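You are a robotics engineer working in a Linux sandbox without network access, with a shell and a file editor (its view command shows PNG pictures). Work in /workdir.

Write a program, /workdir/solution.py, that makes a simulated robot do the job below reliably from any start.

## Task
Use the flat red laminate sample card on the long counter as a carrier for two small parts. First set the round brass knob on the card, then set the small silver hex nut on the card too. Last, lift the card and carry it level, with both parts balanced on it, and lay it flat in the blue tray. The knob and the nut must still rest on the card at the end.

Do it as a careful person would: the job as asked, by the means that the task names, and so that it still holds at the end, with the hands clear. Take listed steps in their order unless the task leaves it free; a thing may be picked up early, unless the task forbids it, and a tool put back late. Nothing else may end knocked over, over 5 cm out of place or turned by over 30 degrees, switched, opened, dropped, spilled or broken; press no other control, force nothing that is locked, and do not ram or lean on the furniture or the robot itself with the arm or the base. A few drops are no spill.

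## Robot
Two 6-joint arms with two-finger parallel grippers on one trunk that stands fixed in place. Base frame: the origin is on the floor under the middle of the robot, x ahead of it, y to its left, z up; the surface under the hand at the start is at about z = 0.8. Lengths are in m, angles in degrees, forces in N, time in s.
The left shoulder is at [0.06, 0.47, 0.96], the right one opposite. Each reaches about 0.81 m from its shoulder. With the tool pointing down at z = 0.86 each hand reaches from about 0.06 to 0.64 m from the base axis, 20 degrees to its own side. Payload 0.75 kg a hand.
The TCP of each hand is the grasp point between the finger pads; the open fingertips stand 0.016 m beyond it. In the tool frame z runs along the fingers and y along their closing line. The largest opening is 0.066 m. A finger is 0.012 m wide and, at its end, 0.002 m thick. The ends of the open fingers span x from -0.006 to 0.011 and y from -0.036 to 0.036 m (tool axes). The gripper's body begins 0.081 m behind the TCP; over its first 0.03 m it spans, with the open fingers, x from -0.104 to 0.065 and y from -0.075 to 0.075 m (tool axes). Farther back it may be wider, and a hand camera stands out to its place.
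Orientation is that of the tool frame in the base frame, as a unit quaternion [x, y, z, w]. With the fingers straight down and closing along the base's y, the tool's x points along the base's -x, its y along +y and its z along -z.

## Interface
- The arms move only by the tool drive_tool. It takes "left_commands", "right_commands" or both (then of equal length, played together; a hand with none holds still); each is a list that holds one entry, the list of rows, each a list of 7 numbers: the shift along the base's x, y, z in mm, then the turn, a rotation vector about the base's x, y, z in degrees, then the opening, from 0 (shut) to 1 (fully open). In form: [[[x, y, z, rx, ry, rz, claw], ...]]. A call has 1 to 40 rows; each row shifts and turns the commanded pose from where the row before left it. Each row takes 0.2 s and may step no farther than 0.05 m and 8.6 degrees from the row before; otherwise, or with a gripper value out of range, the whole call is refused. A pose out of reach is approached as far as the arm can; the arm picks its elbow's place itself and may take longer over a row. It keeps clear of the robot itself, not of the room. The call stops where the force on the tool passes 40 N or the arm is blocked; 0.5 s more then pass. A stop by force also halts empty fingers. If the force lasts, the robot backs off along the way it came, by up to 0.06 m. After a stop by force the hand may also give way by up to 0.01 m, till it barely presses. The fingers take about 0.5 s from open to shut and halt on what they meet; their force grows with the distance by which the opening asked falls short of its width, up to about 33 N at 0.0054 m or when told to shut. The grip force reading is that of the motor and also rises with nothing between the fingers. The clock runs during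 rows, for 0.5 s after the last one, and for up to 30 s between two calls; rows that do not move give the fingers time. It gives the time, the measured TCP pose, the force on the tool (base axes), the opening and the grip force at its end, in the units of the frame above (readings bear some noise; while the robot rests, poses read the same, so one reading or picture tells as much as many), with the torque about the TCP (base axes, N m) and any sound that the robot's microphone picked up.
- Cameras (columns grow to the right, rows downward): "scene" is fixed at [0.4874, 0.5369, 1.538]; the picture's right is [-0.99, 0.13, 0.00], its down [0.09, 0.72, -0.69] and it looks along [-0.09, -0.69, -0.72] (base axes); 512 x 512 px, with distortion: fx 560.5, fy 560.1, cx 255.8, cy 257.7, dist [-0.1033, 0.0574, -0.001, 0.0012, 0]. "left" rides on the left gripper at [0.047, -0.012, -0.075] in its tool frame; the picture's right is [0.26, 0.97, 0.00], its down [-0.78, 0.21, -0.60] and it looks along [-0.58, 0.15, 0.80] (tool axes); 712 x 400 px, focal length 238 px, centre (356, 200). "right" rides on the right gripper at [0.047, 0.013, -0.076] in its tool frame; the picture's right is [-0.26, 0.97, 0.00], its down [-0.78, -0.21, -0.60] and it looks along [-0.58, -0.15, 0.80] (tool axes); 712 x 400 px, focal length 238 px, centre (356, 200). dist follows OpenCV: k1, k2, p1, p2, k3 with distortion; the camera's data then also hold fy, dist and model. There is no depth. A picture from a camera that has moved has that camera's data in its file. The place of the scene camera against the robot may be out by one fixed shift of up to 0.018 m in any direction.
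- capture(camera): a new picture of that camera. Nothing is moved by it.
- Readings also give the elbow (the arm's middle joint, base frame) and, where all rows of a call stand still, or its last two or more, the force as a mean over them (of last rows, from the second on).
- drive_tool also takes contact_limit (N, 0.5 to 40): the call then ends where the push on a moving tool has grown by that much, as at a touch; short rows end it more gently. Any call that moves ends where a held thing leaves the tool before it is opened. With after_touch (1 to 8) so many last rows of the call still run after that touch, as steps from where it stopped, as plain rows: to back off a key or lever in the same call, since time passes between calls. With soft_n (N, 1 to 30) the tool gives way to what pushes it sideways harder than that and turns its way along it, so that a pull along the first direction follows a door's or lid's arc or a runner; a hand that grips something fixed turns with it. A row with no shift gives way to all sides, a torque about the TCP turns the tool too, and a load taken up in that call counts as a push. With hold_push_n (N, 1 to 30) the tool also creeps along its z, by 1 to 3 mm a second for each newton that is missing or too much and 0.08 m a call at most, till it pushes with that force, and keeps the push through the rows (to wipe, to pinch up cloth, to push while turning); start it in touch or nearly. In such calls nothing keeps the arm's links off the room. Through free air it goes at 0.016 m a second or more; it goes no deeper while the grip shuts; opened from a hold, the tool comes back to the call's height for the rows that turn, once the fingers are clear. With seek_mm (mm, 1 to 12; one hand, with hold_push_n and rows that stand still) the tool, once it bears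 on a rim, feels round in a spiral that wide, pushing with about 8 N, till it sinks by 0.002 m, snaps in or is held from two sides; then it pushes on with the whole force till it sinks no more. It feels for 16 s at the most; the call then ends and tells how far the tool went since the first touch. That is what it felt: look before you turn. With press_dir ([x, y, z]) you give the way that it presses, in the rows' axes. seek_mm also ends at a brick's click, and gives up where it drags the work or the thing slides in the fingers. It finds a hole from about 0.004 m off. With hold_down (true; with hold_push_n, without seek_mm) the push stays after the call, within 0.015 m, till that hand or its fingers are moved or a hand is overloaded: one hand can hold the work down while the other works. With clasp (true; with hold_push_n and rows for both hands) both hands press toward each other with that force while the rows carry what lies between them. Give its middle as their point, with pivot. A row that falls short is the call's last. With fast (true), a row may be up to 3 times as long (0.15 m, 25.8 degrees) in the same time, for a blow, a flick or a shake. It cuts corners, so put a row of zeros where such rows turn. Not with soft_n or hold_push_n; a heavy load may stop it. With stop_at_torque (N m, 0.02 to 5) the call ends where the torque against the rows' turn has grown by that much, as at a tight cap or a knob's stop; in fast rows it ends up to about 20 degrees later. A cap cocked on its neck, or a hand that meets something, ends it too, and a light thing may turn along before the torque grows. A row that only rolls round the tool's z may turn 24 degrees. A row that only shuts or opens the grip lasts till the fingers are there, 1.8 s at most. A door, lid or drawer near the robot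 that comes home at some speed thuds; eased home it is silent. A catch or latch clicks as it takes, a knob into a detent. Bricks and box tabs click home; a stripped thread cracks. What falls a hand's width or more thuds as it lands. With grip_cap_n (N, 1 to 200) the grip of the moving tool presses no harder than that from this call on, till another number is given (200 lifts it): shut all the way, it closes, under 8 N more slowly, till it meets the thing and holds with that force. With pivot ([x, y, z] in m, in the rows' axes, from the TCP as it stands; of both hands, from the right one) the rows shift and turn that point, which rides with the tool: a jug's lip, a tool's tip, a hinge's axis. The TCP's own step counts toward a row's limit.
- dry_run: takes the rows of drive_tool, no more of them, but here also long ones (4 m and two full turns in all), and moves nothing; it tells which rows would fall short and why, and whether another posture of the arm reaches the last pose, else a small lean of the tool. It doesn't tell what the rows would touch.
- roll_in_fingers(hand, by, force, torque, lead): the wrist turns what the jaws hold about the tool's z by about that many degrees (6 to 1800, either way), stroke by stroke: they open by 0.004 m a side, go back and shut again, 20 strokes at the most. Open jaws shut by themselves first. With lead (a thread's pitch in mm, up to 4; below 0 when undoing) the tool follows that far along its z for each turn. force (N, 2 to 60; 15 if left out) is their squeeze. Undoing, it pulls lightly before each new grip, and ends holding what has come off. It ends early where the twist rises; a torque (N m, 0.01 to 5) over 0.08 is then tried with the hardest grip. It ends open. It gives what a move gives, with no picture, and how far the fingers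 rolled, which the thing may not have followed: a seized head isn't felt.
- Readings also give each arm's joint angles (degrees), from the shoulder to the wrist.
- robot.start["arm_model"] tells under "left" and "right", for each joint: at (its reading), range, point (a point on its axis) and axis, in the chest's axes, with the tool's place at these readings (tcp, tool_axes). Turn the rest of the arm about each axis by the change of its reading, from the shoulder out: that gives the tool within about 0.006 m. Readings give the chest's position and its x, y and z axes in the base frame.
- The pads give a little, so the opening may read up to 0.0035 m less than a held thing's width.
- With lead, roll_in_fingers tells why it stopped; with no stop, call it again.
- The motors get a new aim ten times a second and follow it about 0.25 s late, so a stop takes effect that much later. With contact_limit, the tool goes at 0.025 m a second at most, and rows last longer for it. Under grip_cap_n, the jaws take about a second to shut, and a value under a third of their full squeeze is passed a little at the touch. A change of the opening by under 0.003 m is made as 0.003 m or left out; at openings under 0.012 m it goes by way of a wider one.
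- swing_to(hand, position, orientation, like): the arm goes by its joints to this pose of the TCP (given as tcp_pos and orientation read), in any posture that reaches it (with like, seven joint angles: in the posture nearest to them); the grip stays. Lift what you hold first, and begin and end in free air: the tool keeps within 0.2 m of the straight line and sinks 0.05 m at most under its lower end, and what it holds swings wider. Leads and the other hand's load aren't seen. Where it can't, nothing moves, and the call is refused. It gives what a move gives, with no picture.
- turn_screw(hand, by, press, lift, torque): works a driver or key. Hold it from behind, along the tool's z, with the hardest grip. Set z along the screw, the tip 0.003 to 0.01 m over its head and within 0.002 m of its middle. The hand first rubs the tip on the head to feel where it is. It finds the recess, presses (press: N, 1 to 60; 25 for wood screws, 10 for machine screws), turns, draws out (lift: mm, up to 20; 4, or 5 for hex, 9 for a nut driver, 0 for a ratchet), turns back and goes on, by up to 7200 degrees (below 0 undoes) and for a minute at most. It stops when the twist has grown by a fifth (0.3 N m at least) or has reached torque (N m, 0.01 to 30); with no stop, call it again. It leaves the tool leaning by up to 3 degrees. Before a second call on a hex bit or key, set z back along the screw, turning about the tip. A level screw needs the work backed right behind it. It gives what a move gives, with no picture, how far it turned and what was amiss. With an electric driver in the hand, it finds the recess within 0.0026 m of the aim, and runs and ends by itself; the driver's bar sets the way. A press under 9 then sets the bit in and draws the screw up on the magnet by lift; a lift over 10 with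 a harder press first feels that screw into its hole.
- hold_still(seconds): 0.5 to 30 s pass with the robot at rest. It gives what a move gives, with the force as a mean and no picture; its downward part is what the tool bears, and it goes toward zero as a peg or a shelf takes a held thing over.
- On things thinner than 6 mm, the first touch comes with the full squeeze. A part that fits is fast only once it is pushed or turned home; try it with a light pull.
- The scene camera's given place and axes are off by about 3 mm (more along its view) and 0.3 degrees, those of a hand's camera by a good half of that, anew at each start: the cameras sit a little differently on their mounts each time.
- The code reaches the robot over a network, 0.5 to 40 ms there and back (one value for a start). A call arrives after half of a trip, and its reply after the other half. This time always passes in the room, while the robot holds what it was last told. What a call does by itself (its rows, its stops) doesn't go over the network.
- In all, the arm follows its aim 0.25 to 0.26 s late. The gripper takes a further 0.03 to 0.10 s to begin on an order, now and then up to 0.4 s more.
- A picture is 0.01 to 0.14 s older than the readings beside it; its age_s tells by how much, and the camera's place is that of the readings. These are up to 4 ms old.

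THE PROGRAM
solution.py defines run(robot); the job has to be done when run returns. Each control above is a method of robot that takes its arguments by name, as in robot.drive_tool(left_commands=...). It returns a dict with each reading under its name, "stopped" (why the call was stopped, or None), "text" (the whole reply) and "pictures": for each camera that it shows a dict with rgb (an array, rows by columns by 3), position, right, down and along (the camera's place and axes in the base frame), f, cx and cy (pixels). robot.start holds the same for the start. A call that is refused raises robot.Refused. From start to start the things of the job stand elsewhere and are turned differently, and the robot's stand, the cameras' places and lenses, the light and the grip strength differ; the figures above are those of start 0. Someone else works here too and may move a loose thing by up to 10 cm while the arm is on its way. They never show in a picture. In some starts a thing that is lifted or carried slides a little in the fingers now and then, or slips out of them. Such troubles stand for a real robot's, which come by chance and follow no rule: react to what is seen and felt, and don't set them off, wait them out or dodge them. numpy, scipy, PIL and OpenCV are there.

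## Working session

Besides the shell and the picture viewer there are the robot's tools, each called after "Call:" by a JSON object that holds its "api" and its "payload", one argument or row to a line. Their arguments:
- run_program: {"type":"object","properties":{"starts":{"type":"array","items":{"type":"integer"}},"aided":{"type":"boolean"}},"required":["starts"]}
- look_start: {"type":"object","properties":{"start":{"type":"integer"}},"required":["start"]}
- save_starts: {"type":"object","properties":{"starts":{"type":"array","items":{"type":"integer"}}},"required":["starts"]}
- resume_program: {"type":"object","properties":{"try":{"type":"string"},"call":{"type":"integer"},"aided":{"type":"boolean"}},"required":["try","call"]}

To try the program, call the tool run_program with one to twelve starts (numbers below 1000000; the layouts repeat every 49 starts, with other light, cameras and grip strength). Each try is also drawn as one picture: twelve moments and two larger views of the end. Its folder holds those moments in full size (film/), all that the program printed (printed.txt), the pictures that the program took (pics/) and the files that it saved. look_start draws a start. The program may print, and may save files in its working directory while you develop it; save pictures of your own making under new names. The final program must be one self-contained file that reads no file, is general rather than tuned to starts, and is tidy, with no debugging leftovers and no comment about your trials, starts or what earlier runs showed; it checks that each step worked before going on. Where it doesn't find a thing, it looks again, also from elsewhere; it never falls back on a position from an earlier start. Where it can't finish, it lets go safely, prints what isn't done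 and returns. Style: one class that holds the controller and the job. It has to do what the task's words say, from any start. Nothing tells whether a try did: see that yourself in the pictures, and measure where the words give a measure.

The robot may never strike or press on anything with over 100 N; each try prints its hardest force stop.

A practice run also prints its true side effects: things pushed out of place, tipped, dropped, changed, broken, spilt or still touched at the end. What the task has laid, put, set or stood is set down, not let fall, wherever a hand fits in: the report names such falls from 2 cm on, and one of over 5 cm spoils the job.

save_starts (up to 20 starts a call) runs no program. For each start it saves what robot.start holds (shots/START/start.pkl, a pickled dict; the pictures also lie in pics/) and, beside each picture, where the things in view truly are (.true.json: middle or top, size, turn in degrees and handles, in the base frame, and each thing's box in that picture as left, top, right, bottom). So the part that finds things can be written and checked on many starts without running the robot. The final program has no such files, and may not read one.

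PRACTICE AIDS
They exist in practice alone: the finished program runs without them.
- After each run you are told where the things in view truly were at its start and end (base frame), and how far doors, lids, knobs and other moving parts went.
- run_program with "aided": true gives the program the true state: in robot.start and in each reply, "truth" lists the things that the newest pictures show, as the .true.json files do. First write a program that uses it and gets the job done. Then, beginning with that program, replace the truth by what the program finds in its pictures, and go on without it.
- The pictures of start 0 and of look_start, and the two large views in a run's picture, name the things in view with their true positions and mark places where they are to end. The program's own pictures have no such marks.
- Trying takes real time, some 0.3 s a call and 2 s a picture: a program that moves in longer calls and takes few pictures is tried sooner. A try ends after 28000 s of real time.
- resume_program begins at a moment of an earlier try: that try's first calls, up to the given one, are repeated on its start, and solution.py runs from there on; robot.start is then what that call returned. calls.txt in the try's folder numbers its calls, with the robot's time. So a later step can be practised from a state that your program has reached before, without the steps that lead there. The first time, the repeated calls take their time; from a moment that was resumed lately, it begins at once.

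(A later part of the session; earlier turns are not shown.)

```bash
cd /workdir; sed -n 380,740p sol.py
```

```text
        view.position = position + turn @ (arm.lens_position + arm.lens_shift)
        view.axes = turn @ arm.lens_axes

    @staticmethod
    def solve(misfit, state, prior, information, tolerance):
        """Robust least squares with a prior. Returns the state, its information and the misfits."""
        for _ in range(4):
            errors = misfit(state)
            slopes = np.transpose([misfit(state + 1e-5 * unit) - errors
                                   for unit in np.eye(len(state))]) / 1e-5
            weights = 1 / (1 + (errors / tolerance) ** 2) ** 2
            weights *= min(1, 16 / max(weights.sum(), 1)) / (0.5 * tolerance) ** 2
            total = information + slopes.T @ (slopes * weights[:, None])
            state = state - np.linalg.solve(
                total, slopes.T @ (weights * errors) + information @ (state - prior))
        return state, total, misfit(state)

    def lens_shift(self, view):
        """How the camera sits on its mount, from where it sees the outline of the fingers."""
        arm = view.arm
        lens = Record(**{**vars(view), "position": arm.lens_position, "axes": arm.lens_axes})
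        finger = FINGER + [0, self.reading[arm.hand + "_width"] / 2, 0]
        points = np.array([np.linspace(*(finger[i:i + 2] * [1, side, 1]), 18)[3:-3]
                           for side in (-1, 1) for i in (0, 2, 3)])
        shift = np.zeros(3)
        for reach in (12, 6, 3):
            pixels = self.project(lens, points - shift)
            along = pixels[:, -1:] - pixels[:, :1]
            normals = along[..., ::-1] * [1, -1] / np.linalg.norm(along, axis=-1, keepdims=True)
            steps = np.arange(-reach, reach + 0.1, 0.25)
            lines = pixels[:, :, None] + steps[:, None] * normals[:, :, None]
            levels = self.sample(view.level, lines.reshape(-1, len(steps), 2))
            contrast = np.abs(levels[:, 4:] - levels[:, :-4])
            found = pixels + steps[2 + contrast.argmax(1)].reshape(6, -1, 1) * normals
            clear = contrast.max(1) > 0.15

            def misfit(state):
                return ((self.project(lens, points - state) - found) * normals).sum(-1).ravel()[clear]

            shift = self.solve(misfit, shift, np.zeros(3), np.eye(3) / 0.002 ** 2, reach / 3)[0]
        return shift

    # ---------------------------------------------------------------- finding things

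    @staticmethod
    def footprint(name):
        shape = SHAPES[name]
        if shape.corners == 4:
            return np.array([[1, 1], [-1, 1], [-1, -1], [1, -1]]) * shape.half
        angles = np.arange(shape.corners) * 2 * np.pi / shape.corners
        return np.c_[np.cos(angles), np.sin(angles)] * shape.half

    @staticmethod
    def turned(points, angle):
        x, y, cos, sin = points[..., 0], points[..., 1], np.cos(angle), np.sin(angle)
        return np.stack([cos * x - sin * y, sin * x + cos * y], -1)

    def local(self, thing, points):
        return self.turned(points - thing.xy, -thing.yaw)

    def inset(self, thing, points):
        """How far these places lie inside the thing's footprint; negative outside it."""
        shape, local = SHAPES[thing.name], self.local(thing, points)
        if shape.corners == 4:
            return (shape.half - np.abs(local)).min(-1)
        return shape.half[0] - np.linalg.norm(local, axis=-1)

    def support(self, name, xy):
        """The height of what a thing lies on at this place."""
        card, tray = self.things.get("card"), self.things.get("tray")
        if name in PARTS and card and self.inset(card, xy) > 0:
            return card.base + SHAPES["card"].height
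        if name in PARTS + ("card",) and tray and self.inset(tray, xy) > 0:
            return COUNTER + TRAY_FLOOR
        return COUNTER

    @staticmethod
    def evidence(view, name):
        """1 where the picture shows the thing's colour, -1 where it shows a surface under it."""
        under = ["counter"] + ["tray"] * (name != "tray") + ["card"] * (name in PARTS)
        bare = np.any([view.masks[surface] for surface in under], 0)
        return np.where(view.masks.get(name, False), 1.0, -1.0 * bare)

    def outline(self, thing, place):
        """Points of the thing's visible body when it lies at place, which is x, y and yaw."""
        flat = self.turned(self.footprint(thing.name), place[2])
        return np.vstack([np.c_[place[:2] + scale * flat, np.full(len(flat), thing.base + height)]
                          for scale, height in SHAPES[thing.name].layers])

    def silhouette_scores(self, view, guess, grid):
        """For each yaw, how well the thing's colour fills its silhouette and ends around it."""
        shape = SHAPES[guess.name]
        evidence = self.sample(self.evidence(view, guess.name), self.project(view, grid))
        margin = 0.4 * min(shape.half) / shape.cell
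        for yaw in shape.turns:
            rays = self.outline(guess, np.r_[guess.xy, yaw]) - view.position
            shadow = view.position + rays * (grid[0, 0, 2] - view.position[2]) / rays[:, 2:]
            corners = (shadow[:, :2] - guess.xy) / shape.cell
            size = int(np.abs(corners).max() + margin + 2)
            outside = np.ones((2 * size + 1, 2 * size + 1), np.uint8)
            cv2.fillConvexPoly(outside, cv2.convexHull(np.int32(16 * (corners + size))), 0, shift=4)
            gap = cv2.distanceTransform(outside, cv2.DIST_L2, 3)
            inside, band = gap == 0, (gap > 0.2 * margin) & (gap < margin)
            kernel = inside / inside.sum() - band / band.sum()
            yield yaw, cv2.filter2D(evidence, -1, kernel, borderType=cv2.BORDER_CONSTANT)

    def ring_scores(self, view, grid):
        """How much each place looks like a dark hole in an even, grey ring on a bare surface."""
        layers = np.dstack([np.log(view.rgb[..., 1] + 4), view.warmth, -self.evidence(view, "nut")])
        top = cv2.GaussianBlur(self.sample(layers, self.project(view, grid)), (0, 0), 0.9)
        compass = self.turned(np.array([1, 0]), np.arange(8) * np.pi / 4) / SHAPES["nut"].cell
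        ring, band = (np.array([np.roll(top, np.int32(np.round(radius * way)), (0, 1))
                                for way in compass]) for radius in (0.0059, 0.014))
        level, warmth, _ = np.moveaxis(ring.mean(0), -1, 0)
        around = np.median(band[..., :2], 0)
        score = (np.minimum((ring[..., 0].min(0) - top[..., 0]) / 0.7, 1)
                 + np.minimum(np.abs(around[..., 1] - warmth) / 0.24, 0.5) + band[..., 2].mean(0)
                 - 3 * np.maximum(ring[..., 0].std(0) - 0.1, 0)
                 - 2 * np.maximum(around[..., 0] - level - 0.7, 0)
                 - 2 * np.maximum(np.abs(warmth + 0.2) - 0.25, 0))
        yield 0, cv2.GaussianBlur(score, (0, 0), 0.5) - 1.3

    def hexagon_yaw(self, view, nut):
        """Where the nut's corners point, from how its colour ends around its top."""
        angles = np.arange(72) * 5 * DEG
        spokes = np.linspace(0.006, 0.011, 11)[:, None, None] * np.c_[np.cos(angles), np.sin(angles)]
        points = np.dstack([nut.xy + spokes, np.full((11, 72), nut.base + SHAPES["nut"].height)])
        colours = self.sample(view.rgb, self.project(view, points))
        unlike = np.linalg.norm(colours - np.median(colours[0], 0), axis=-1)
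        reach = -(unlike / (unlike[-3:].mean(0) + 5)).clip(0, 1).sum(0)
        return np.angle(reach @ np.exp(6j * angles)) / 6

    def search(self, view, name, centre, radius, pull):
        """The best match for the thing in a top view; pull favours places near the centre."""
        shape = SHAPES[name]
        thing = Record(name=name, xy=centre, base=self.support(name, centre) if pull else COUNTER,
                       score=-np.inf)
        ticks = np.arange(-radius, radius, shape.cell)
        grid = self.plane(centre[0] + ticks, centre[1] + ticks,
                          thing.base + np.mean(shape.layers, 0)[1])
        bias = (-pull * np.minimum(np.linalg.norm(grid[..., :2] - centre, axis=-1), 0.1)
                - 2 * (np.abs(grid[..., 0] - 0.53) > 0.29))
        for mirage in self.mirages:
            if mirage.name == name and not view.arm:
                bias -= 0.4 * (np.linalg.norm(grid[..., :2] - mirage.xy, axis=-1) < 0.025)
        for yaw, score in (self.ring_scores(view, grid) if name == "nut"
                           else self.silhouette_scores(view, Record(**vars(thing)), grid)):
            peak = np.unravel_index((score + bias).argmax(), score.shape)
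            if score[peak] + bias[peak] > thing.score:
                thing.xy, thing.yaw, thing.score = grid[peak][:2], yaw, score[peak] + bias[peak]
        thing.base = self.support(name, thing.xy)
        return thing

    def edges(self, view, thing, place, reach):
        """Looks for the thing's edge across its expected silhouette. Returns, for each edge
        found, the mix of outline points that it belongs to, its pixel and its normal."""
        pixels = self.project(view, self.outline(thing, place))
        hull = cv2.convexHull(np.float32(pixels), returnPoints=False).ravel()
        sides = pixels[np.roll(hull, -1)] - pixels[hull]
        lengths = np.linalg.norm(sides, axis=1)
        along = np.interp(np.linspace(0, lengths.sum(), EDGE_SAMPLES, endpoint=False),
                          np.r_[0, np.cumsum(lengths)], np.arange(len(hull) + 1))
        side, share, unit = along.astype(int), along[:, None] % 1, np.eye(len(pixels))
        mix = unit[hull[side]] * (1 - share) + unit[np.roll(hull, -1)[side]] * share
        normals = (sides[:, ::-1] * [1, -1] / lengths[:, None])[side]
        steps = np.linspace(-reach, reach, 25)
        lines = (mix @ pixels)[:, None] + steps[:, None] * normals[:, None]
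        colour = self.sample(view.rgb, lines)
        if thing.name != "nut":
            colour /= colour.sum(-1, keepdims=True) + 12
        inner, outer = colour[:, :3].mean(1), colour[:, -3:].mean(1)
        contrast = np.linalg.norm(inner - outer, axis=1) + 1e-6
        if thing.name == "nut":
            valid = 2 * np.linalg.norm(inner - np.median(inner, 0), axis=1) + 8 < contrast
        else:
            kind = self.sample(self.evidence(view, thing.name), lines)
            valid = (kind[:, :3].mean(1) > 0.6) & (kind[:, -3:].mean(1) < -0.6)
        cover = np.einsum("psc,pc->ps", colour - outer[:, None], inner - outer) / contrast[:, None] ** 2
        offsets = (cover.clip(-0.2, 1.2) - 0.5).sum(1) * (steps[1] - steps[0])
        return mix[valid], (mix @ pixels + offsets[:, None] * normals)[valid], normals[valid]

    def refine(self, view, thing):
        """Fits the thing's silhouette and returns whether it fits. A hand's camera sees from it
        how high and how level it truly is, so that arm's joint zeros are fitted along."""
        arm = view.arm
        if thing.name == "nut":
            thing.yaw = self.hexagon_yaw(view, thing)
        prior = np.r_[thing.xy, thing.yaw, 0, arm.zeros if arm else []]
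        information = np.diag(1 / np.array([0.03, 0.03, 0.3, 0.35]) ** 2)
        if arm:
            information = block_diag(information, np.linalg.inv(arm.spread))
        size = min(SHAPES[thing.name].half) * view.focal[0] / np.linalg.norm(
            view.position - np.r_[thing.xy, thing.base])
        state, cover = prior, 0
        for share in (0.25, 0.2, 0.1, 0, 0):
            reach = max(share * size, min(4, 0.25 * size), 2)
            mix, found, normals = self.edges(view, thing, state[:3], reach)
            if len(mix) < 12:
                break

            def misfit(trial):
                if arm:
                    self.aim(view, trial[4:])
                expected = mix @ self.project(view, self.outline(thing, trial[:3]))
                return ((expected - found) * normals).sum(1) + trial[3]

            tolerance = max(SHAPES[thing.name].tolerance, share * size / 2)
            state, total, errors = self.solve(misfit, state, prior, information, tolerance)
            cover = np.sum(np.abs(errors) < tolerance) / EDGE_SAMPLES
        fits = cover > 0.2
        if fits:
            thing.xy, thing.yaw = state[:2], state[2]
            if arm:
                arm.zeros, arm.spread = state[4:], np.linalg.inv(total)[4:, 4:]
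        if arm:
            self.aim(view, arm.zeros)
        return fits

    def confirm(self, view, thing):
        """Whether a match is the thing. The scene camera shows too little of a part's edge."""
        return (not view.arm and thing.name in PARTS) or self.refine(view, thing) or thing.score > 1.1

    def find(self, view, name):
        """Looks for the thing in a view, near its known place or else anywhere, and notes it."""
        known = self.things.get(name)
        if known:
            thing = self.search(view, name, known.xy, 0.14 + 1.5 * SHAPES[name].half[0], 1)
        else:
            thing = self.search(view, name, np.array([0.5, -0.1]), 0.52, 0)
        if thing.score < 0.6 or not self.confirm(view, thing):
            return None
        if known:
            turn = self.wrapped(thing.yaw - known.yaw, np.pi)
            self.things.update(self.relocated(name, np.r_[known.xy, known.base, 0],
                                              np.r_[thing.xy, thing.base, turn]))
        self.things[name] = thing
        return thing

    # ---------------------------------------------------------------- looking around

    def survey(self):
        """Finds all things anew: with the scene camera, then with the hands for any it misses."""
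        for arm in self.arms.values():
            self.park(arm)
        view = self.look("scene")
        self.things = {name: thing for name, thing in self.things.items() if name not in JOB}
        missing = [name for name in JOB if not self.find(view, name)]
        for hand, x, y in SWEEP:
            if missing:
                arm = self.arms[hand]
                self.travel(arm, self.facing(arm, np.array([x, y])), 0.17)
                view = self.look(hand)
                missing = [name for name in missing if not self.find(view, name)]
        if missing:
            raise RuntimeError(f"the {missing[0]} is nowhere to be seen")

    def find_sander(self):
        """Looks down on the left arm's part of the counter for the sander's high disc."""
        arm, middle = self.arms["left"], np.array([0.38, 0.34])
        self.travel(arm, self.facing(arm, middle), 0.3)
        sander = self.search(self.look("left"), "sander", middle, 0.3, 0)
        if sander.score > 0.6:
            self.things["sander"] = sander
        self.park(arm)

    def facing(self, arm, xy):
        """A comfortable pose from which to look at a place on the counter."""
        away = xy - arm.shoulder[:2]
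        tilt = np.interp(np.linalg.norm(away), [0.45, 0.7], [0, 35 * DEG])
        return np.r_[xy, COUNTER, np.arctan2(away[1], away[0]), tilt]

    def align_scene(self, arm, heading, tilt):
        """Shifts the scene camera so that it sees the tray where this hand sees it."""
        for _ in range(3):
            before = self.things["tray"].xy
            centre = before - self.turned(np.array([0.015, 0]), heading)
            self.travel(arm, np.r_[centre, COUNTER, heading, tilt], WIDE_LOOK)
            near = self.find(self.look(arm.hand), "tray")
            self.park(arm)
            far = self.find(self.look("scene"), "tray")
            if near and far and np.linalg.norm(far.xy - before) < 0.015:
                self.scene_shift += near.xy - far.xy
                self.things["tray"] = near
                return

    def nearest_arm(self, xy):
        return min(self.arms.values(), key=lambda arm: np.linalg.norm(arm.shoulder[:2] - xy))

    def spot(self, arm, name):
        """Measures the thing with the hand's camera; returns the view and how far it had moved."""
        before, view = self.things[name].xy, self.look(arm.hand)
        if not self.find(view, name):
            self.mirages.append(self.things[name])
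            raise RuntimeError(f"the {name} is not where it was")
        return view, np.linalg.norm(self.things[name].xy - before)

    def inspect(self, arm, heading, tilt):
        """Looks at the whole card: where it is, which end is plain and what rests on it.
        If a part that should be there is not to be seen, it looks from another side."""
        for attempt in range(4):
            card = self.things["card"]
            self.travel(arm, np.r_[card.xy, card.base, heading, tilt], FAR_LOOK)
            self.set_fingers(arm, FULL_OPENING)
            view, moved = self.spot(arm, "card")
            if moved > 0.02:
                continue
            card, missing = self.things["card"], []
            top = self.plane(np.linspace(-0.04, 0.04, 20), np.linspace(-0.025, 0.025, 12), 0)
            top = np.dstack([card.xy + self.turned(top, card.yaw), top[..., 2] + card.base + 0.006])
            red = self.sample(view.masks["card"], self.project(view, top)).mean(0)
            self.plain_end = card.yaw + (np.pi if red[:10].sum() > red[10:].sum() else 0)
            for name in PARTS:
                part = self.search(view, name, card.xy, 0.07, 0.1)
                if part.score > SHAPES[name].certain and self.confirm(view, part):
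                    self.things[name] = part
                elif self.inset(card, self.things[name].xy) > 0:
                    missing.append(name)
            if not missing:
                return
            heading, tilt = self.facing(arm, card.xy)[3:] + [(-1) ** attempt * 35 * DEG, 0]
        raise RuntimeError("the card does not bear what it should")

    # ---------------------------------------------------------------- planning

    def on_card(self, name):
        """Whether the part rests well on the card; once the nut is there, a little may hang over."""
        card = self.things["card"]
        share = 0.7 if self.inset(card, self.things["nut"].xy) > 0 else 0.95
        return self.inset(card, self.things[name].xy) > share * SHAPES[name].half[0]

    def in_tray(self):
        card = self.things["card"]
        corners = card.xy + self.turned(self.footprint("card"), card.yaw)
        return self.inset(self.things["tray"], corners).min() > 0

    def load(self, name):
        """The parts that ride on this thing."""
        return [part for part in PARTS if name == "card" and self.on_card(part)]

    def grips(self, name):
        """Rows of x, y, z and cost: where the pads may go. The card is taken under the centre
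        of mass of all that it bears; an empty one also by its ends, to gain reach."""
        thing, load = self.things[name], self.load(name)
        moment = sum(WEIGHTS[part] * self.local(thing, self.things[part].xy)[0] for part in load)
        middle = moment / sum(WEIGHTS[part] for part in load + [name])
        offsets = (0, -0.028, 0.028) if name == "card" and not load else (0,)
        return np.array([[*thing.xy + self.turned(np.array([middle + offset, 0]), thing.yaw),
                          thing.base, 60 * abs(offset)] for offset in offsets])

    def destinations(self, name, stage=None):
        """Rows of x, y, z and cost: the places where the thing is to be set down."""
        card, tray = self.things["card"], self.things["tray"]
        if stage:
            return np.array([[*stage.xy, stage.base, 0]])
        if name == "card":
            return np.array([[*tray.xy + self.turned(np.array([along, 0]), tray.yaw),
                              COUNTER + TRAY_FLOOR, 20 * abs(along)]
                             for along in (0, -0.025, 0.025, -0.045, 0.045)])
        half, other = SHAPES[name].half[0], self.things[PARTS[name == "knob"]]
        limit = np.array(SHAPES["card"].half) - half - 0.005
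        slots = self.plane(*np.linspace(-limit, limit, 21).T, 0)[..., :2].reshape(-1, 2)
```

```bash
cd /workdir; sed -n 740,1100p sol.py; cat dev.py
```

```text
        slots = self.plane(*np.linspace(-limit, limit, 21).T, 0)[..., :2].reshape(-1, 2)
        slots = card.xy + self.turned(slots, card.yaw)
        plain_end = self.plain_end + self.wrapped(card.yaw - self.plain_end, np.pi)
        liked = card.xy + self.turned(np.array([SLOTS[name], 0]), plain_end)
        crowding = np.maximum(0.013 + half + self.inset(other, slots), 0)
        best = (np.linalg.norm(slots - liked, axis=1) + 6 * crowding).argmin()
        height = card.base + SHAPES["card"].height + SHAPES[name].grip_height
        return np.array([[*slots[best], height, 0]])

    def hand_points(self, poses, opening):
        """Points on the outside of the hand, for each of these poses."""
        finger = FINGER_BACK + [0, opening / 2, 0]
        position, turn = self.tool_frame(poses)
        hand = np.vstack([finger, finger * [1, -1, 1], BODY])
        return position[:, None] + hand @ turn.transpose(0, 2, 1)

    def room(self, points, ignored, extra=0):
        """How far each set of points keeps from the things: 1 is enough, 0 is touching."""
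        room = np.full(points.shape[:-1], np.inf)
        for name, thing in self.things.items():
            if name not in ignored:
                inset = self.inset(thing, points[..., :2])
                beside = np.abs(inset - 0.003) - 0.003 if name == "tray" else -inset
                above = points[..., 2] - thing.base - SHAPES[name].height
                room = np.minimum(room, np.maximum(beside / (SHAPES[name].margin + extra),
                                                   above / HEADROOM))
        return room.min(-1)

    def options(self, arm, places, headings, tilts, opening, ignored):
        """All hand poses at these places, tilt by tilt, and how awkward each of them is."""
        poses = np.array([[*place[:3], self.heading(arm, heading), tilt, place[3]]
                          for tilt in tilts for place in places for heading in headings])
        poses, cost = poses[:, :5], poses[:, 5]
        position, turn = self.tool_frame(poses)
        wrist = position - WRIST * turn[..., 2] - arm.shoulder
        reach, bearing = np.linalg.norm(wrist, axis=1), np.arctan2(wrist[:, 1], wrist[:, 0])
        slope = np.arcsin(wrist[:, 2] / reach) - np.arccos(np.minimum(
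            (reach ** 2 + FOREARM ** 2 - UPPER_ARM ** 2) / (2 * reach * FOREARM), 1))
        forearm = np.c_[self.turned(np.outer(np.cos(slope), [1, 0]), bearing), np.sin(slope)]
        bend = np.arccos((forearm * turn[..., 2]).sum(1))
        twist = np.abs(poses[:, 3] - bearing)
        room = self.room(self.hand_points(poses, opening), ignored)
        strains = np.maximum(0, [
            (reach - EASY_REACH) / 0.04, (reach - LONG_REACH) / 0.006, poses[:, 4] / (47 * DEG),
            (poses[:, 4] - 40 * DEG) / (8 * DEG), twist / (165 * DEG),
            (35 * DEG - bend) / (12 * DEG), (1 - room) / 0.6, (0.35 - room) / 0.1])
        cost = cost + (strains ** 2).sum(0)
        cost[(reach > FULL_REACH) | (twist > 115 * DEG)] = np.inf
        return poses.reshape(len(tilts), -1, 5), cost.reshape(len(tilts), -1)

    def put_options(self, arm, name, stage, headings, tilts):
        if stage:
            headings = [stage.yaw, stage.yaw + np.pi]
        return self.options(arm, self.destinations(name, stage), headings, tilts,
                            SHAPES[name].widths[1] + 0.008, [name, "card"] + self.load(name))

    def plan(self, name, stage=None, like=None):
        """The easiest way for one hand to take the thing and set it down with the same tilt.
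        Given an earlier plan, it keeps that arm and changes as little as it can."""
        thing, shape = self.things[name], SHAPES[name]
        askew = shape.fit * self.wrapped(HEADINGS, shape.symmetry) ** 2
        headings, askew = thing.yaw + HEADINGS[askew < 5], askew[askew < 5]
        grips, best = self.grips(name), Record(cost=np.inf)
        for arm in [like.arm] if like else self.arms.values():
            takes, take_cost = self.options(arm, grips, headings, TILTS, shape.opening, [name])
            takes[..., 2] += shape.grip_height
            take_cost += np.tile(askew, len(grips))
            if like:
                take_cost += np.abs(takes - like.take) @ [5, 5, 0, 1, 2]
            for failed in self.setbacks:
                if failed.name == name and failed.arm is arm:
                    apart = np.abs(takes - failed.take)
                    take_cost += (apart[..., :2].max(-1) < 0.04) * (0.5 + 2 * (apart[..., 3] < 0.4))
            puts, put_cost = self.put_options(arm, name, stage, HEADINGS, TILTS)
            cost = (take_cost[:, :, None] + put_cost[:, None]
                    + 0.1 * (takes[:, :, None, 3] - puts[:, None, :, 3]) ** 2)
            tilt, take, put = np.unravel_index(cost.argmin(), cost.shape)
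            if cost.min() < min(best.cost, 40):
                best = Record(cost=cost.min(), name=name, stage=stage, arm=arm,
                              take=takes[tilt, take], put=puts[tilt, put])
        return best

    def better_place(self, names):
        """The card as it would lie at a free place from which the job is easier, if there is one.
        A card that lacks a part does not stay in the tray."""
        card = self.things["card"]
        best, least = None, sum(self.plan(name).cost for name in names) - 3
        if card.base > COUNTER and names != ["card"]:
            least = np.inf
        riders = self.load("card")
        if any(self.inset(card, self.things[name].xy) > -0.01 for name in names[:-1]):
            return None
        others = [thing for name, thing in self.things.items() if name not in ["card"] + riders]
        for xy in STAGES:
            if least < 1 or max(self.inset(thing, xy) for thing in others) > -0.08:
                continue
            for yaw in HEADINGS[:12:2]:
                stage = Record(name="card", xy=xy, yaw=yaw, base=COUNTER)
                cost = self.plan("card", stage).cost
                if cost < least:
                    things = self.things
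                    self.things = {**things, **self.relocated("card", [*card.xy, card.base, card.yaw],
                                                              [*xy, COUNTER, yaw])}
                    cost += sum(self.plan(name).cost for name in names)
                    self.things = things
                if cost < least:
                    best, least = stage, cost
        return best

    def relocated(self, name, start, end):
        """The thing and its load as they lie once a grip on it has gone from start to end."""
        turn, things = end[3] - start[3], [self.things[key] for key in [name] + self.load(name)]
        return {thing.name: Record(name=thing.name, yaw=thing.yaw + turn,
                                   xy=end[:2] + self.turned(thing.xy - start[:2], turn),
                                   base=thing.base + end[2] - start[2]) for thing in things}

    # ---------------------------------------------------------------- handling

    def take(self, plan):
        """Homes in on the thing, shuts the fingers on it and checks that they hold it.
        Returns the plan as it then stands, or None if the thing is out of this arm's reach."""
        arm, name, shape = plan.arm, plan.name, SHAPES[plan.name]
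        distance = NEAR_LOOK if name == "card" else FAR_LOOK
        for _ in range(10):
            self.attempt = plan
            if distance:
                self.travel(arm, plan.take, distance)
                self.set_fingers(arm, shape.opening)
            else:
                self.touch_down(arm, plan.take - shape.grip_height * UP)
                if shape.grip_height:
                    grip = arm.goal + shape.grip_height * UP
                    self.move(arm, grip + 0.008 * UP, pace=0.008)
                    self.move(arm, grip, pace=0.003)
            moved = self.spot(arm, name)[1]
            plan = self.plan(name, plan.stage, plan)
            if plan.cost == np.inf:
                return None
            if not distance:
                miss = plan.take - self.hand_pose(arm)
                miss[:2] = self.turned(miss[:2], -plan.take[3])
                if np.all(np.abs(miss[:3]) < [0.0035, 0.005, 0.004]):
                    break
                self.move(arm, arm.goal + 0.02 * UP, pace=0.006)
            turn = np.abs(plan.take[3:] - arm.goal[3:]).max()
            near = distance <= NEAR_LOOK and turn < 8 * DEG and moved < 0.008
            distance = FAR_LOOK if moved > 0.03 else 0 if near else NEAR_LOOK
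        else:
            raise RuntimeError(f"the fingers do not get around the {name}")
        plan.take[3:] = arm.goal[3:]
        plan.put[4] = arm.goal[4]
        self.set_fingers(arm, *np.arange(shape.opening, shape.widths[0], -0.004), shape.shut)
        arm.held, arm.grip, arm.refuge = name, plan.take, plan.take
        if not self.holds(arm):
            raise RuntimeError(f"the fingers missed the {name}")
        self.attempt = None
        return plan

    def lowest_height(self, arm, pose):
        """How low the hand and what it holds can pass at this pose."""
        shape, thing = SHAPES[arm.held], self.relocated(arm.held, arm.grip, pose)[arm.held]
        rim = thing.xy + self.turned(self.footprint(arm.held), thing.yaw)
        rim = np.vstack([rim, (rim + np.roll(rim, 1, 0)) / 2])
        pose = np.r_[pose[:2], shape.grip_height, pose[3:]]
        points = np.vstack([self.hand_points(pose[None], shape.widths[1])[0],
                            np.c_[rim, np.zeros(len(rim))]])
        heights = np.arange(SKIM, CRUISE, 0.002)
        room = self.room(points + heights[:, None, None] * UP[:3],
                         [arm.held] + self.load(arm.held), 0.01)
        enough = np.clip(room[heights < COUNTER + 0.07].max(), 0.4, 0.99)
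        return heights[np.argmax(room >= enough)] + shape.grip_height

    def carry(self, arm, pose):
        """Lifts the held thing and carries it in one smooth move till it is above the pose,
        low over the counter and over all that is in the way."""
        count = int(np.linalg.norm((pose - arm.goal) * [1, 1, 0, 0.2, 0]) / 0.018) + 2
        way = np.linspace(arm.goal, pose, count)
        heights = np.array([self.lowest_height(arm, stop) for stop in way])
        apart = np.abs(np.arange(count) - np.arange(count)[:, None])
        way[:, 2] = (heights - 0.016 * apart).max(1)
        if way[0, 2] > arm.goal[2] + 0.003:
            self.move(arm, way[0], pace=0.008)
        self.move(arm, *way[1:], pace=0.025)

    def retarget(self, plan, pose):
        """Looks at the place where the held thing is to go; returns the pose for it now."""
        arm, name = plan.arm, plan.name
        if name == "card":
            self.find(self.look("scene"), "tray")
        elif not self.find(self.look(arm.hand), "card"):
            self.find(self.look("scene"), "card")
        poses, costs = self.put_options(arm, name, plan.stage, pose[3] + HEADINGS, [pose[4]])
        costs = costs[0] + np.abs(poses[0] - pose) @ [20, 20, 0, 1, 0]
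        if costs.min() > 40:
            raise RuntimeError(f"the {arm.hand} arm cannot set the {name} down at its place")
        return poses[0, costs.argmin()]

    def deliver(self, plan):
        """Carries the held thing to its place, minding that the place may have moved."""
        arm, pose = plan.arm, plan.put
        if plan.name == "card":
            pose = self.retarget(plan, pose)
        for _ in range(6):
            self.carry(arm, pose)
            pose = self.retarget(plan, pose)
            if np.linalg.norm((pose - arm.goal) * [1, 1, 0, 0.1, 0]) < 0.008:
                return pose
        raise RuntimeError(f"the {plan.name} does not get to its place")

    def release(self, arm):
        """Opens the fingers a little and draws them up and away."""
        arm.held = None
        self.set_fingers(arm, min(self.reading[arm.hand + "_width"] + 0.012, FULL_OPENING))
        self.move(arm, arm.goal + 0.03 * UP, pace=0.005)
        self.rise(arm)

    def transfer(self, name, stage=None):
        """Takes the thing and sets it down where it belongs, or the card at a staging place.
        Returns early if a closer look shows that the step has to be planned anew."""
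        names, first = self.to_do(), self.plan(name, stage)
        if first.cost == np.inf:
            raise RuntimeError(f"no arm can move the {name}")
        if name == "card" and not stage:
            self.align_scene(first.arm, *first.put[3:])
        self.inspect(first.arm, *(first.take if name == "card" else first.put)[3:])
        plan = self.plan(name, stage, first)
        if self.to_do() != names or plan.cost > first.cost + 8:
            return
        plan = self.take(plan)
        if plan:
            pose = self.deliver(plan)
            self.touch_down(plan.arm, pose)
            self.release(plan.arm)
            self.things.update(self.relocated(name, plan.take, pose))

    # ---------------------------------------------------------------- the job

    def to_do(self):
        """The things that still have to be moved, in their order."""
        return [name for name in PARTS if not self.on_card(name)] + ["card"]

    def advance(self):
        """Does the next step; returns True once the whole job is seen to be done."""
        card = self.things["card"]
        if self.to_do() == ["card"] and self.in_tray():
            arm = self.nearest_arm(card.xy)
            self.inspect(arm, *(self.facing(arm, card.xy) if arm.parked else arm.goal)[3:])
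            return self.to_do() == ["card"] and self.in_tray()
        names = self.to_do()
        stage = self.better_place(names)
        self.transfer("card" if stage else names[0], stage)
        return False

    def let_go(self):
        """Puts back whatever a hand still holds or, failing that, sets it down where it is."""
        for arm in self.arms.values():
            if arm.held and self.holds(arm):
                rest = self.support(arm.held, arm.goal[:2]) + SHAPES[arm.held].grip_height
                pose, arm.refuge = arm.refuge, np.r_[arm.goal[:2], rest, arm.goal[3:]]
                self.carry(arm, pose)
                self.touch_down(arm, pose)
            if arm.held:
                self.release(arm)

    def recover(self):
        """Frees the hands and finds out anew how things stand."""
        self.let_go()
        self.survey()
        if not self.mapped:
            arm = self.nearest_arm(self.things["tray"].xy)
            self.align_scene(arm, *self.facing(arm, self.things["tray"].xy)[3:])
            for name in ("card",) + PARTS:
                self.things[name].xy = self.things[name].xy + self.scene_shift
            self.find_sander()
            self.mapped = True

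    def report(self):
        """Prints what is not done."""
        known = all(name in self.things for name in JOB)
        for name in PARTS:
            if not (known and self.on_card(name)):
                print(f"Not done: the {name} is not seen resting on the card.")
        print("Not done: the loaded card is not seen lying in the tray.")

    def work(self):
        done, lost, blind = False, True, 0
        for _ in range(ROUNDS):
            try:
                if lost:
                    blind += 1
                    self.recover()
                    blind = 0
                done, lost = self.advance(), False
            except (RuntimeError, self.robot.Refused) as trouble:
                print(f"Looking again: {trouble}.")
                self.setbacks += [self.attempt] if self.attempt else []
                lost = True
            self.attempt = None
            if done or blind == 3:
                break
        try:
            self.let_go()
            for arm in self.arms.values():
                self.park(arm)
        except (RuntimeError, self.robot.Refused) as trouble:
            print(f"The hands could not be cleared: {trouble}.")
        if done:
            print("Done: the card lies in the tray with the knob and the nut on it.")
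        else:
            self.report()


def run(robot):
    CardCarrier(robot).work()


# ======== development wrapper (never part of the final program) ========
import pickle, traceback
np.set_printoptions(precision=1, suppress=True, linewidth=220)
_N = {'card': 'laminate sample', 'knob': 'cabinet knob', 'nut': 'hex nut', 'tray': 'parts tray', 'sander': 'disc sander'}
_T = []
def _p(*a): _T.append(' '.join(map(str, a)))
_print = print
def print(*a): _p(*a); _print(*a)
class _Rec:
    def __init__(s, r): s.r = r; s.start = r.start; s.Refused = r.Refused; s.log = []; s.n = 0; s.T = {}; s.up(r.start)
    def up(s, r):
        for t in r.get('truth') or []: s.T[t['name']] = t
    def drive_tool(s, **k):
        r = s.r.drive_tool(**k); s.n += 1; s.up(r); s.log.append(('drive', s.n, k, r))
        if r['stopped']: print('   STOP', s.n, r['stopped'][:90])
        return r
    def capture(s, **k):
        r = s.r.capture(**k); s.n += 1; s.up(r); s.log.append(('cap', s.n, k, dict(r, T=dict(s.T)))); return r
class Dev(CardCarrier):
    def tr(s, names=('card', 'knob', 'nut')):
        return ' '.join(f"{k}{np.array(t['centre'])*1000}y{t['yaw']:.0f}t{t['tilt']}" for k in names for t in [s.robot.T.get(_N[k])] if t)
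    def move(s, arm, *poses, pace=0.03, free=True):
        pose = poses[-1]
        try: super().move(arm, *poses, pace=pace, free=free)
        finally:
            e = s.hand_pose(arm) - pose; r = s.reading
            s.robot.log.append(('move', s.robot.n, arm.hand, dict(pose=pose.copy(), err=e, free=free, held=arm.held, zeros=arm.zeros.copy(), trail=arm.trail.copy(), pace=pace)))
            _p(f"  {s.robot.n} t{r['clock']:.0f} {arm.hand[0]} {'go' if free else 'tc'} {pose[:3]*1000}{np.degrees(pose[3:])} e{e[:3]*1000}{np.degrees(e[3:])} F{np.array(r[arm.hand+'_ft_force'])} w{r[arm.hand+'_width']*1000:.1f}", s.tr([arm.held]) if arm.held else '')
    def search(s, view, name, *a):
        th = super().search(view, name, *a); t = s.robot.T.get(_N[name])
        c = t and np.array(t['centre'][:2]) + (name == 'sander') * np.array([.049, -.078])
        _p(f"  {s.robot.n} search {view.arm.hand[0] if view.arm else 's'} {name} {th.xy*1000} s{th.score:.2f}", f"err{(th.xy-c)*1000}" if t else '')
        return th
    def refine(s, view, th):
        ok = super().refine(view, th); t = s.robot.T.get(_N[th.name])
        _p(f"  {s.robot.n} see {view.arm.hand[0] if view.arm else 's'} {th.name} ok={ok} {th.xy*1000} y{np.degrees(th.yaw):.0f} b{th.base:.3f} s{th.score:.2f}", f"err{(th.xy-t['centre'][:2])*1000}" if t else '', f"z{np.degrees(view.arm.zeros)}" if view.arm else '')
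        return ok
    def transfer(s, name, stage=None):
        _p('TRANSFER', name, stage, s.tr()); _print('T', name, '(stage)' * bool(stage), end='; '); super().transfer(name, stage); _p('  after', s.tr())
    def touch_down(s, arm, pose):
        h = super().touch_down(arm, pose); _p(f'  TOUCH {h*1000:.1f}', s.tr()); return h
    def take(s, plan):
        _p(f'TAKE {plan.name} {plan.arm.hand} cost {plan.cost:.1f}')
        try: return super().take(plan)
        finally: _p(f"  GRIP w{s.reading[plan.arm.hand+'_width']*1000:.1f} f{s.reading[plan.arm.hand+'_finger_force']}", s.tr())
def run(robot):
    r = _Rec(robot)
    try: Dev(r).work()
    except Exception: print(traceback.format_exc())
    pickle.dump((r.start, r.log), open('log.pkl', 'wb'))
    open('trace.txt', 'w').write('\n'.join(_T) + '\n')
```

```bash
cd /workdir; cat soft.py; echo ------; cat watch.py; echo ------; cat inj.py; echo -----; cat t7.py; echo ----; cat lg.py; echo ----; cat mont.py; ls runs | tail -30
```

```text
class _Cap(_Rec):
    cap = {}
    def drive_tool(s, **k):
        h = 'left' if 'left_commands' in k else 'right'
        if h in s.cap: k['grip_cap_n'] = s.cap.pop(h)
        return super().drive_tool(**k)
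class Soft(Dev):
    def set_fingers(s, arm, *o):
        if len(o) > 1:
            card = o[-1] == 0.046
            s.robot.cap[arm.hand] = 13 if card else 200
            o = o + (o[-1],) * 3 * card
        super().set_fingers(arm, *o)
    def release(s, arm):
        s.robot.cap[arm.hand] = 200
        super().release(arm)
def print(*a): _p(*a); _print(str(a[0]).replace('Looking again: the ', '~')[:34], end=' ')
def run(robot):
    r = _Cap(robot)
    try: Soft(r).work()
    except Exception: _print(traceback.format_exc())
    pickle.dump((r.start, r.log), open('log.pkl', 'wb'))
    open('trace.txt', 'w').write('\n'.join(_T) + '\n')
------


class Watch(Dev):
    """Photographs what the hand holds after the grip and after the carry."""
    shots = []
    def snap(s, arm, tag):
        v = s.look(arm.hand); s.shots.append((tag, arm.held, arm.hand, s.robot.n, np.uint8(v.rgb), v.masks['card'], s.tr([arm.held])))
    def take(s, plan):
        plan = super().take(plan)
        if plan: s.snap(plan.arm, 'grip')
        return plan
    def touch_down(s, arm, pose):
        if arm.held: s.snap(arm, 'end')
        return super().touch_down(arm, pose)
def print(*a): _p(*a); _print(str(a[0]).replace('Looking again: the ', '~')[:34], end=' ')
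def run(robot):
    r = _Rec(robot)
    try: Watch(r).work()
    except Exception: _print(traceback.format_exc())
    pickle.dump((r.start, r.log), open('log.pkl', 'wb')); pickle.dump(Watch.shots, open('shots.pkl', 'wb'))
    open('trace.txt', 'w').write('\n'.join(_T) + '\n')
------


ROUNDS = 9
class Inject(Dev):
    """Lets the loaded card go at a chosen distance from the tray's rim, to practise recoveries."""
    k = 0
    def send(s, arm, steps, openings=()):
        if not (arm.held == 'card' and len(s.load('card')) == 2 and len(steps) > 8 and not len(openings) and s.k < 2):
            return super().send(arm, steps, openings)
        steps = np.array(steps); here = s.hand_pose(arm)[:2]
        way = here + np.cumsum(steps[:, :2], 0) / 1000; d = s.inset(s.things['tray'], way) * 1000
        seed = int(abs(s.robot.start['left_tcp_pos'][0]) * 1e5 + abs(s.robot.start['right_tcp_pos'][1]) * 1e4) + s.k
        want = np.random.default_rng(seed).uniform(*[(-60, 0), (-15, 50)][s.k])
        if d[-1] < 0 or d[0] > want: return super().send(arm, steps, openings)
        i = int(np.argmax(d >= want)) if d.max() >= want else len(d) - 2
        i = max(i, 1); s.k += 1; rest = steps[i + 2:]
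        turn = np.eye(3)
        for r in rest: turn = Rotation.from_rotvec(r[3:], degrees=True).as_matrix() @ turn
        arm.command = (arm.command[0] - rest[:, :3].sum(0) / 1000, turn.T @ arm.command[1])
        rows = np.vstack([steps[:i + 2], np.zeros((2, 6))])
        out = super().send(arm, rows, [0.046] * i + [0.058] * 2)
        arm.goal = s.hand_pose(arm); s.look('scene')
        T = s.robot.T; g = lambda k: np.array(T[_N[k]]['centre'])
        tray = Record(name='tray', xy=g('tray')[:2], yaw=np.radians(T[_N['tray']]['yaw']))
        _print(f"[d{d[i]:.0f}:", *[f"{k[0]} in{s.inset(tray, g(k)[:2])*1000:.0f} z{g(k)[2]*1000-800:.0f} t{T[_N[k]]['tilt']}" for k in ('card', 'knob', 'nut')], end='] ')
        return out
def print(*a): _p(*a); _print(str(a[0]).replace('Looking again: the ', '~')[:34], end=' ')
def run(robot):
    r = _Rec(robot)
    try: Inject(r).work()
    except Exception: _print(traceback.format_exc())
    pickle.dump((r.start, r.log), open('log.pkl', 'wb'))
    open('trace.txt', 'w').write('\n'.join(_T) + '\n')
-----
from mock import *
def setup(n):
    m=Mock(n); J=CardCarrier(m); T=truth0(n)
    if 'hex nut' not in T: T['hex nut']=dict(centre=[.5,-.05,0],yaw=0)
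    for k,nm in NAMES.items(): J.things[k]=Record(name=k,xy=np.array(T[nm]['centre'][:2]),yaw=np.radians(T[nm]['yaw']+(30 if k=='nut' else 0)),base=.8)
    if 'disc sander' in T: J.things['sander']=Record(name='sander',xy=np.array(T['disc sander']['centre'][:2])+[.049,-.078],yaw=0,base=.8)
    for a in J.arms.values(): a.parked=True
    return J
def show(p): return 'none' if p.cost==np.inf else f'{p.arm.hand[0]} {p.cost:.1f} t{np.degrees(p.take[4]):.0f} h{np.degrees(p.take[3]):.0f}>{np.degrees(p.put[3]):.0f}'
if __name__=='__main__':
  for n in range(49):
    J=setup(n); t0=time.time()
    o=' | '.join(show(J.plan(k)) for k in('knob','nut','card'))
    st=J.better_place(J.to_do())
    if st:
        o+=f'  STAGE {st.xy} {np.degrees(st.yaw):.0f} '+show(J.plan('card',st))
        J.things['card']=st
        o+=' :: '+' | '.join(show(J.plan(k)) for k in('knob','nut','card'))
    print(n,o,'%.0fs'%(time.time()-t0))
----
import pickle,sys,numpy as np
np.set_printoptions(precision=1,suppress=True,linewidth=200)
s,l=pickle.load(open(sys.argv[1]+'/log.pkl','rb'))
a,b=int(sys.argv[2]),int(sys.argv[3])
for k,n,args,r in l:
    if k=='drive' and a<=n<=b:
        h='left' if 'left_commands' in args else 'right'
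        rows=np.array(args[h+'_commands'][0])
        print(n,h,len(rows),'sum',rows[:,:6].sum(0),'claw',rows[:,6]*66,'t',r['clock'],'w',r[h+'_width'],'f',r[h+'_finger_force'],r['stopped'])
        if len(sys.argv)>4: print(r['text'])
        print('    ',[(t['name'][:5],np.array(t['centre'])*1000,t['tilt']) for t in r.get('truth',[]) if t['name'][:3] in('lam','cab','hex')])
----
import sys,cv2,numpy as np,os
# usage: mont.py out cols scale files...
out,cols,sc=sys.argv[1],int(sys.argv[2]),float(sys.argv[3]); fs=sys.argv[4:]
ims=[cv2.resize(cv2.imread(f),None,fx=sc,fy=sc,interpolation=cv2.INTER_AREA if sc<1 else cv2.INTER_CUBIC) for f in fs]
H=max(i.shape[0] for i in ims);W=max(i.shape[1] for i in ims)
rows=(len(ims)+cols-1)//cols
M=np.zeros((rows*H,cols*W,3),np.uint8)
for k,(i,f) in enumerate(zip(ims,fs)):
    cv2.putText(i,os.path.basename(f)[:-4],(5,18),0,.55,(0,255,255),1)
    M[k//cols*H:k//cols*H+i.shape[0],k%cols*W:k%cols*W+i.shape[1]]=i
cv2.imwrite(out,M)
016_start59
016_start87
016_start90
016_start94
017_start11
017_start13
017_start14
017_start16
017_start20
017_start22
017_start26
017_start3
017_start4
017_start5
017_start7
017_start8
018_start10
018_start19
018_start37
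018_start38
018_start48
018_start5
018_start59
018_start87
019_start19
019_start37
019_start38
019_start48
019_start5
019_start59
```

```bash
cd /workdir; ls runs/018_start59 runs/018_start59/pics | head -80; sed -n 105,135p runs/018_start59/calls.txt; cat runs/018_start59/printed.txt; grep -n "" runs/018_start59/trace.txt | sed -n 150,215p | cut -c1-220
```

```text
runs/018_start59:
calls.txt
film
film.png
log.pkl
pics
printed.txt
solution.py
trace.txt

runs/018_start59/pics:
000_left.json
000_left.png
000_right.json
000_right.png
000_scene.json
000_scene.png
004_scene.json
004_scene.png
007_right.json
007_right.png
009_scene.json
009_scene.png
011_left.json
011_left.png
016_right.json
016_right.png
022_right.json
022_right.png
025_right.json
025_right.png
039_right.json
039_right.png
044_right.json
044_right.png
063_left.json
063_left.png
069_left.json
069_left.png
071_left.json
071_left.png
082_left.json
082_left.png
087_left.json
087_left.png
104_right.json
104_right.png
106_scene.json
106_scene.png
110_right.json
110_right.png
115_right.json
115_right.png
120_right.json
120_right.png
130_right.json
130_right.png
132_scene.json
132_scene.png
140_scene.json
140_scene.png
142_left.json
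142_left.png
144_left.json
144_left.png
147_left.json
147_left.png
150_right.json
150_right.png
153_right.json
153_right.png
155_right.json
155_right.png
157_scene.json
157_scene.png
159_left.json
159_left.png
161_left.json
161_left.png
164_left.json
105 146.4 s drive_tool
106 147.3 s drive_tool
107 148.2 s drive_tool
108 149.2 s drive_tool
109 149.2 s capture
110 152.4 s drive_tool
111 152.4 s capture
112 153.6 s drive_tool
113 155.9 s drive_tool
114 157.2 s drive_tool
115 159.3 s drive_tool
116 160.8 s drive_tool
117 163.8 s drive_tool
118 163.8 s capture
119 169.4 s drive_tool
120 169.4 s capture
121 172.3 s drive_tool
122 172.3 s capture
123 174.9 s drive_tool
124 174.9 s capture
125 178.6 s drive_tool
126 183.8 s drive_tool
127 183.8 s capture
128 186.5 s drive_tool
129 186.5 s capture
130 190.2 s drive_tool
131 190.2 s capture
132 194.2 s drive_tool
133 194.2 s capture
134 199.8 s drive_tool
135 199.8 s capture
T knob ; T nut ; T card ;    STOP ~card slipped out of the fingers. ~nut is nowhere to be seen. ~nut is nowhere to be seen. ~nut is nowhere to be seen. Not done: the knob is not seen res Not done: the nut is not seen rest Not done: the loaded card is not s 150:  111 see s tray ok=True [ 501.7 -233. ] y74 b0.800 s1.94 err[-12.3  11. ] 
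151:  112 t154 r go [327.4 -68.  810. ][26.5  0. ] e[-1.  -0.6 -2.7][ 0.1 -0.7] F[-0.7 -0.5 -9.7] w54.3 card[331. -78. 810.]y29t1
152:   STOP 113 stopped in row 7 (right hand): the held thing left the tool; the commanded pose is now the
153:  113 t156 r go [ 501.7 -233.   854. ][30.  0.] e[-97.   92.7   0.3][-2.  0.] F[ 0.8  0.5 -1.2] w45.6 card[ 383. -127.  803.]y29t0
154:Looking again: the card slipped out of the fingers.
155:  115 t159 r go [ 404.6 -140.3  884.3][28.  0.] e[-1.8 -1.2 -4.1][ 0.1 -0.5] F[-0.4 -0.3 -9. ] w57.6 
156:  116 t161 r go [ 414.8 -134.9  950. ][28.  0.] e[-1.1 -2.1 -6.8][-0.  -0.4] F[-11.8 -10.7  -5.7] w57.6 
157:  117 t164 r go [ 120. -220. 1020.][70.  0.] e[-0.6 -0.7  1. ][-0.3 -0.4] F[ 4.7 13.2  3.3] w57.6 
158:  118 search s tray [ 504. -236.] s1.91 err[-10.   8.]
159:  118 see s tray ok=True [ 501.6 -233. ] y74 b0.800 s1.91 err[-12.4  11. ] 
160:  118 search s card [ 368. -116.] s1.56 err[-15.  11.]
161:  118 see s card ok=True [ 369.  -115.8] y28 b0.800 s1.56 err[-14.   11.2] 
162:  118 search s knob [ 388. -101.] s1.35 err[-14.  20.]
163:  118 search s nut [ 550. -369.] s0.13 err[ 182. -225.]
164:  119 t169 l go [419.2  50.9 975.2][-49.4  14.4] e[ 0.3 -0.3 -1.3][-0.1 -0.5] F[-15.1  17.4  -6.6] w28.8 
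165:  120 search l nut [ 360. -145.] s0.44 err[-8. -1.]
166:  121 t172 l go [553.  138.2 972.2][-33.9  24.7] e[ 1.7 -0.2 -0.9][ 0.1 -0.2] F[-17.9  11.1  -3.2] w28.8 
167:  122 search l nut [ 639. -186.] s0.18 err[271. -42.]
168:  123 t175 l go [454.9 195.8 970. ][-34.8   0. ] e[-1.7  0.1 -3. ][ 0.  -0.4] F[ 19.2 -12.7   1.2] w28.8 
169:  124 search l nut [ 358. -145.] s0.21 err[-10.  -1.]
170:  125 t179 l go [ 120.  220. 1020.][-70.   0.] e[-0.8  0.4 -4.4][0.1 0.1] F[  4.9 -12.7   2.7] w28.8 
171:  126 t184 r go [ 531.9 -101.9  971.6][38.  25.8] e[ 0.1 -1.3  2.6][-0.1  0.2] F[-19.4 -15.1  -6.1] w57.6 
172:  127 search r nut [ 628. -121.] s0.18 err[260.  23.]
173:  128 t186 r go [397.  -80.3 973.3][49.2  5.5] e[-2.1 -0.8  0.9][0.2 0. ] F[ 4.3  3.3 -5.5] w57.6 
174:  129 search r nut [469. -87.] s0.24 err[101.  57.]
175:  130 t190 r go [ 489. -283.  970.][23.6  0. ] e[0.4 0.8 0.6][ 0.1 -0.2] F[-19.3  -7.5  -5.3] w57.6 
176:  131 search r nut [ 500. -378.] s0.16 err[ 132. -234.]
177:Looking again: the nut is nowhere to be seen.
178:  132 t194 r go [ 120. -220. 1020.][70.  0.] e[-0.8  1.3 -1.1][-0.1  0. ] F[ 1.9  5.  -4.7] w57.6 
179:  133 search s tray [ 504. -236.] s1.91 err[-10.   8.]
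180:  133 see s tray ok=True [ 501.7 -233.1] y74 b0.800 s1.91 err[-12.3  10.9] 
181:  133 search s card [ 368. -116.] s1.56 err[-15.  11.]
182:  133 see s card ok=True [ 369.  -115.8] y28 b0.800 s1.56 err[-14.   11.2] 
183:  133 search s knob [ 388. -101.] s1.34 err[-14.  20.]
184:  133 search s nut [ 550. -369.] s0.14 err[ 182. -225.]
185:  134 t200 l go [419.2  50.9 975.2][-49.4  14.4] e[1.8 1.7 3.1][0.3 0.2] F[-15.6  17.4  -5.9] w28.8 
186:  135 search l nut [ 605. -131.] s0.17 err[237.  13.]
187:  136 t203 l go [553.  138.2 972.2][-33.9  24.7] e[0.3 0.6 1.9][-0.  0.] F[-18.4  11.9  -3.9] w28.8 
188:  137 search l nut [ 641. -184.] s0.23 err[273. -40.]
189:  138 t205 l go [454.9 195.8 970. ][-34.8   0. ] e[ 0.2 -0.8 -2.2][-0.1 -0.3] F[ 19.1 -12.8   0.9] w28.8 
190:  139 search l nut [ 358. -144.] s0.35 err[-10.   0.]
191:  140 t209 l go [ 120.  220. 1020.][-70.   0.] e[-1.2  0.9 -0.6][0.1 0.2] F[  4.2 -12.5   2.4] w28.8 
192:  141 t214 r go [ 531.9 -101.9  971.6][38.  25.8] e[ 0.3 -3.3  0.2][-0.4 -0. ] F[-20.  -15.8  -5.7] w57.6 
193:  142 search r nut [ 628. -121.] s0.14 err[260.  23.]
194:  143 t217 r go [397.  -80.3 973.3][49.2  5.5] e[0.3 1.4 0.9][0.2 0. ] F[-0.5 -1.3 -9.1] w57.6 
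195:  144 search r nut [472. -86.] s0.25 err[104.  58.]
196:  145 t220 r go [ 489. -283.  970.][23.6  0. ] e[ 2.3 -0.3 -0.8][ 0.4 -0. ] F[-19.7  -8.9  -5.3] w57.6 
197:  146 search r nut [ 494. -376.] s0.14 err[ 126. -232.]
198:Looking again: the nut is nowhere to be seen.
199:  147 t224 r go [ 120. -220. 1020.][70.  0.] e[-2.  -0.1 -0.3][-0.2  0.5] F[ 2.7  8.  -2.3] w57.6 
200:  148 search s tray [ 504. -236.] s1.91 err[-10.   8.]
201:  148 see s tray ok=True [ 501.6 -233. ] y74 b0.800 s1.91 err[-12.4  11. ] 
202:  148 search s card [ 368. -116.] s1.56 err[-15.  11.]
203:  148 see s card ok=True [ 369.  -115.8] y28 b0.800 s1.56 err[-14.   11.2] 
204:  148 search s knob [ 388. -101.] s1.34 err[-14.  20.]
205:  148 search s nut [ 550. -369.] s0.15 err[ 182. -225.]
206:  149 t230 l go [419.2  50.9 975.2][-49.4  14.4] e[ 1.7 -0.   2.2][0.1 0.3] F[-15.   15.7  -5.7] w28.8 
207:  150 search l nut [ 360. -146.] s0.30 err[-8. -2.]
208:  151 t233 l go [553.  138.2 972.2][-33.9  24.7] e[1.2 0.8 0.5][-0.  -0.1] F[-11.    6.3  -0.7] w28.8 
209:  152 search l nut [ 641. -187.] s0.20 err[273. -43.]
210:  153 t235 l go [454.9 195.8 970. ][-34.8   0. ] e[-1.4 -0.9 -1.1][-0.1 -0.4] F[ 17.4 -10.5   0.9] w28.8 
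211:  154 search l nut [ 359. -143.] s0.24 err[-9.  1.]
212:  155 t239 l go [ 120.  220. 1020.][-70.   0.] e[ 0.3  1.2 -4.1][ 0.2 -0.2] F[  5.5 -12.8   1.4] w28.8 
213:  156 t244 r go [ 531.9 -101.9  971.6][38.  25.8] e[ 0.6 -3.8  0.1][-0.4 -0.1] F[-19.4 -15.4  -6.3] w57.6 
214:  157 search r nut [ 632. -142.] s0.19 err[264.   2.]
215:  158 t247 r go [397.  -80.3 973.3][49.2  5.5] e[ 0.1 -0.9 -1.5][ 0.3 -0.1] F[ 1.6  0.2 -8.2] w57.6 
```

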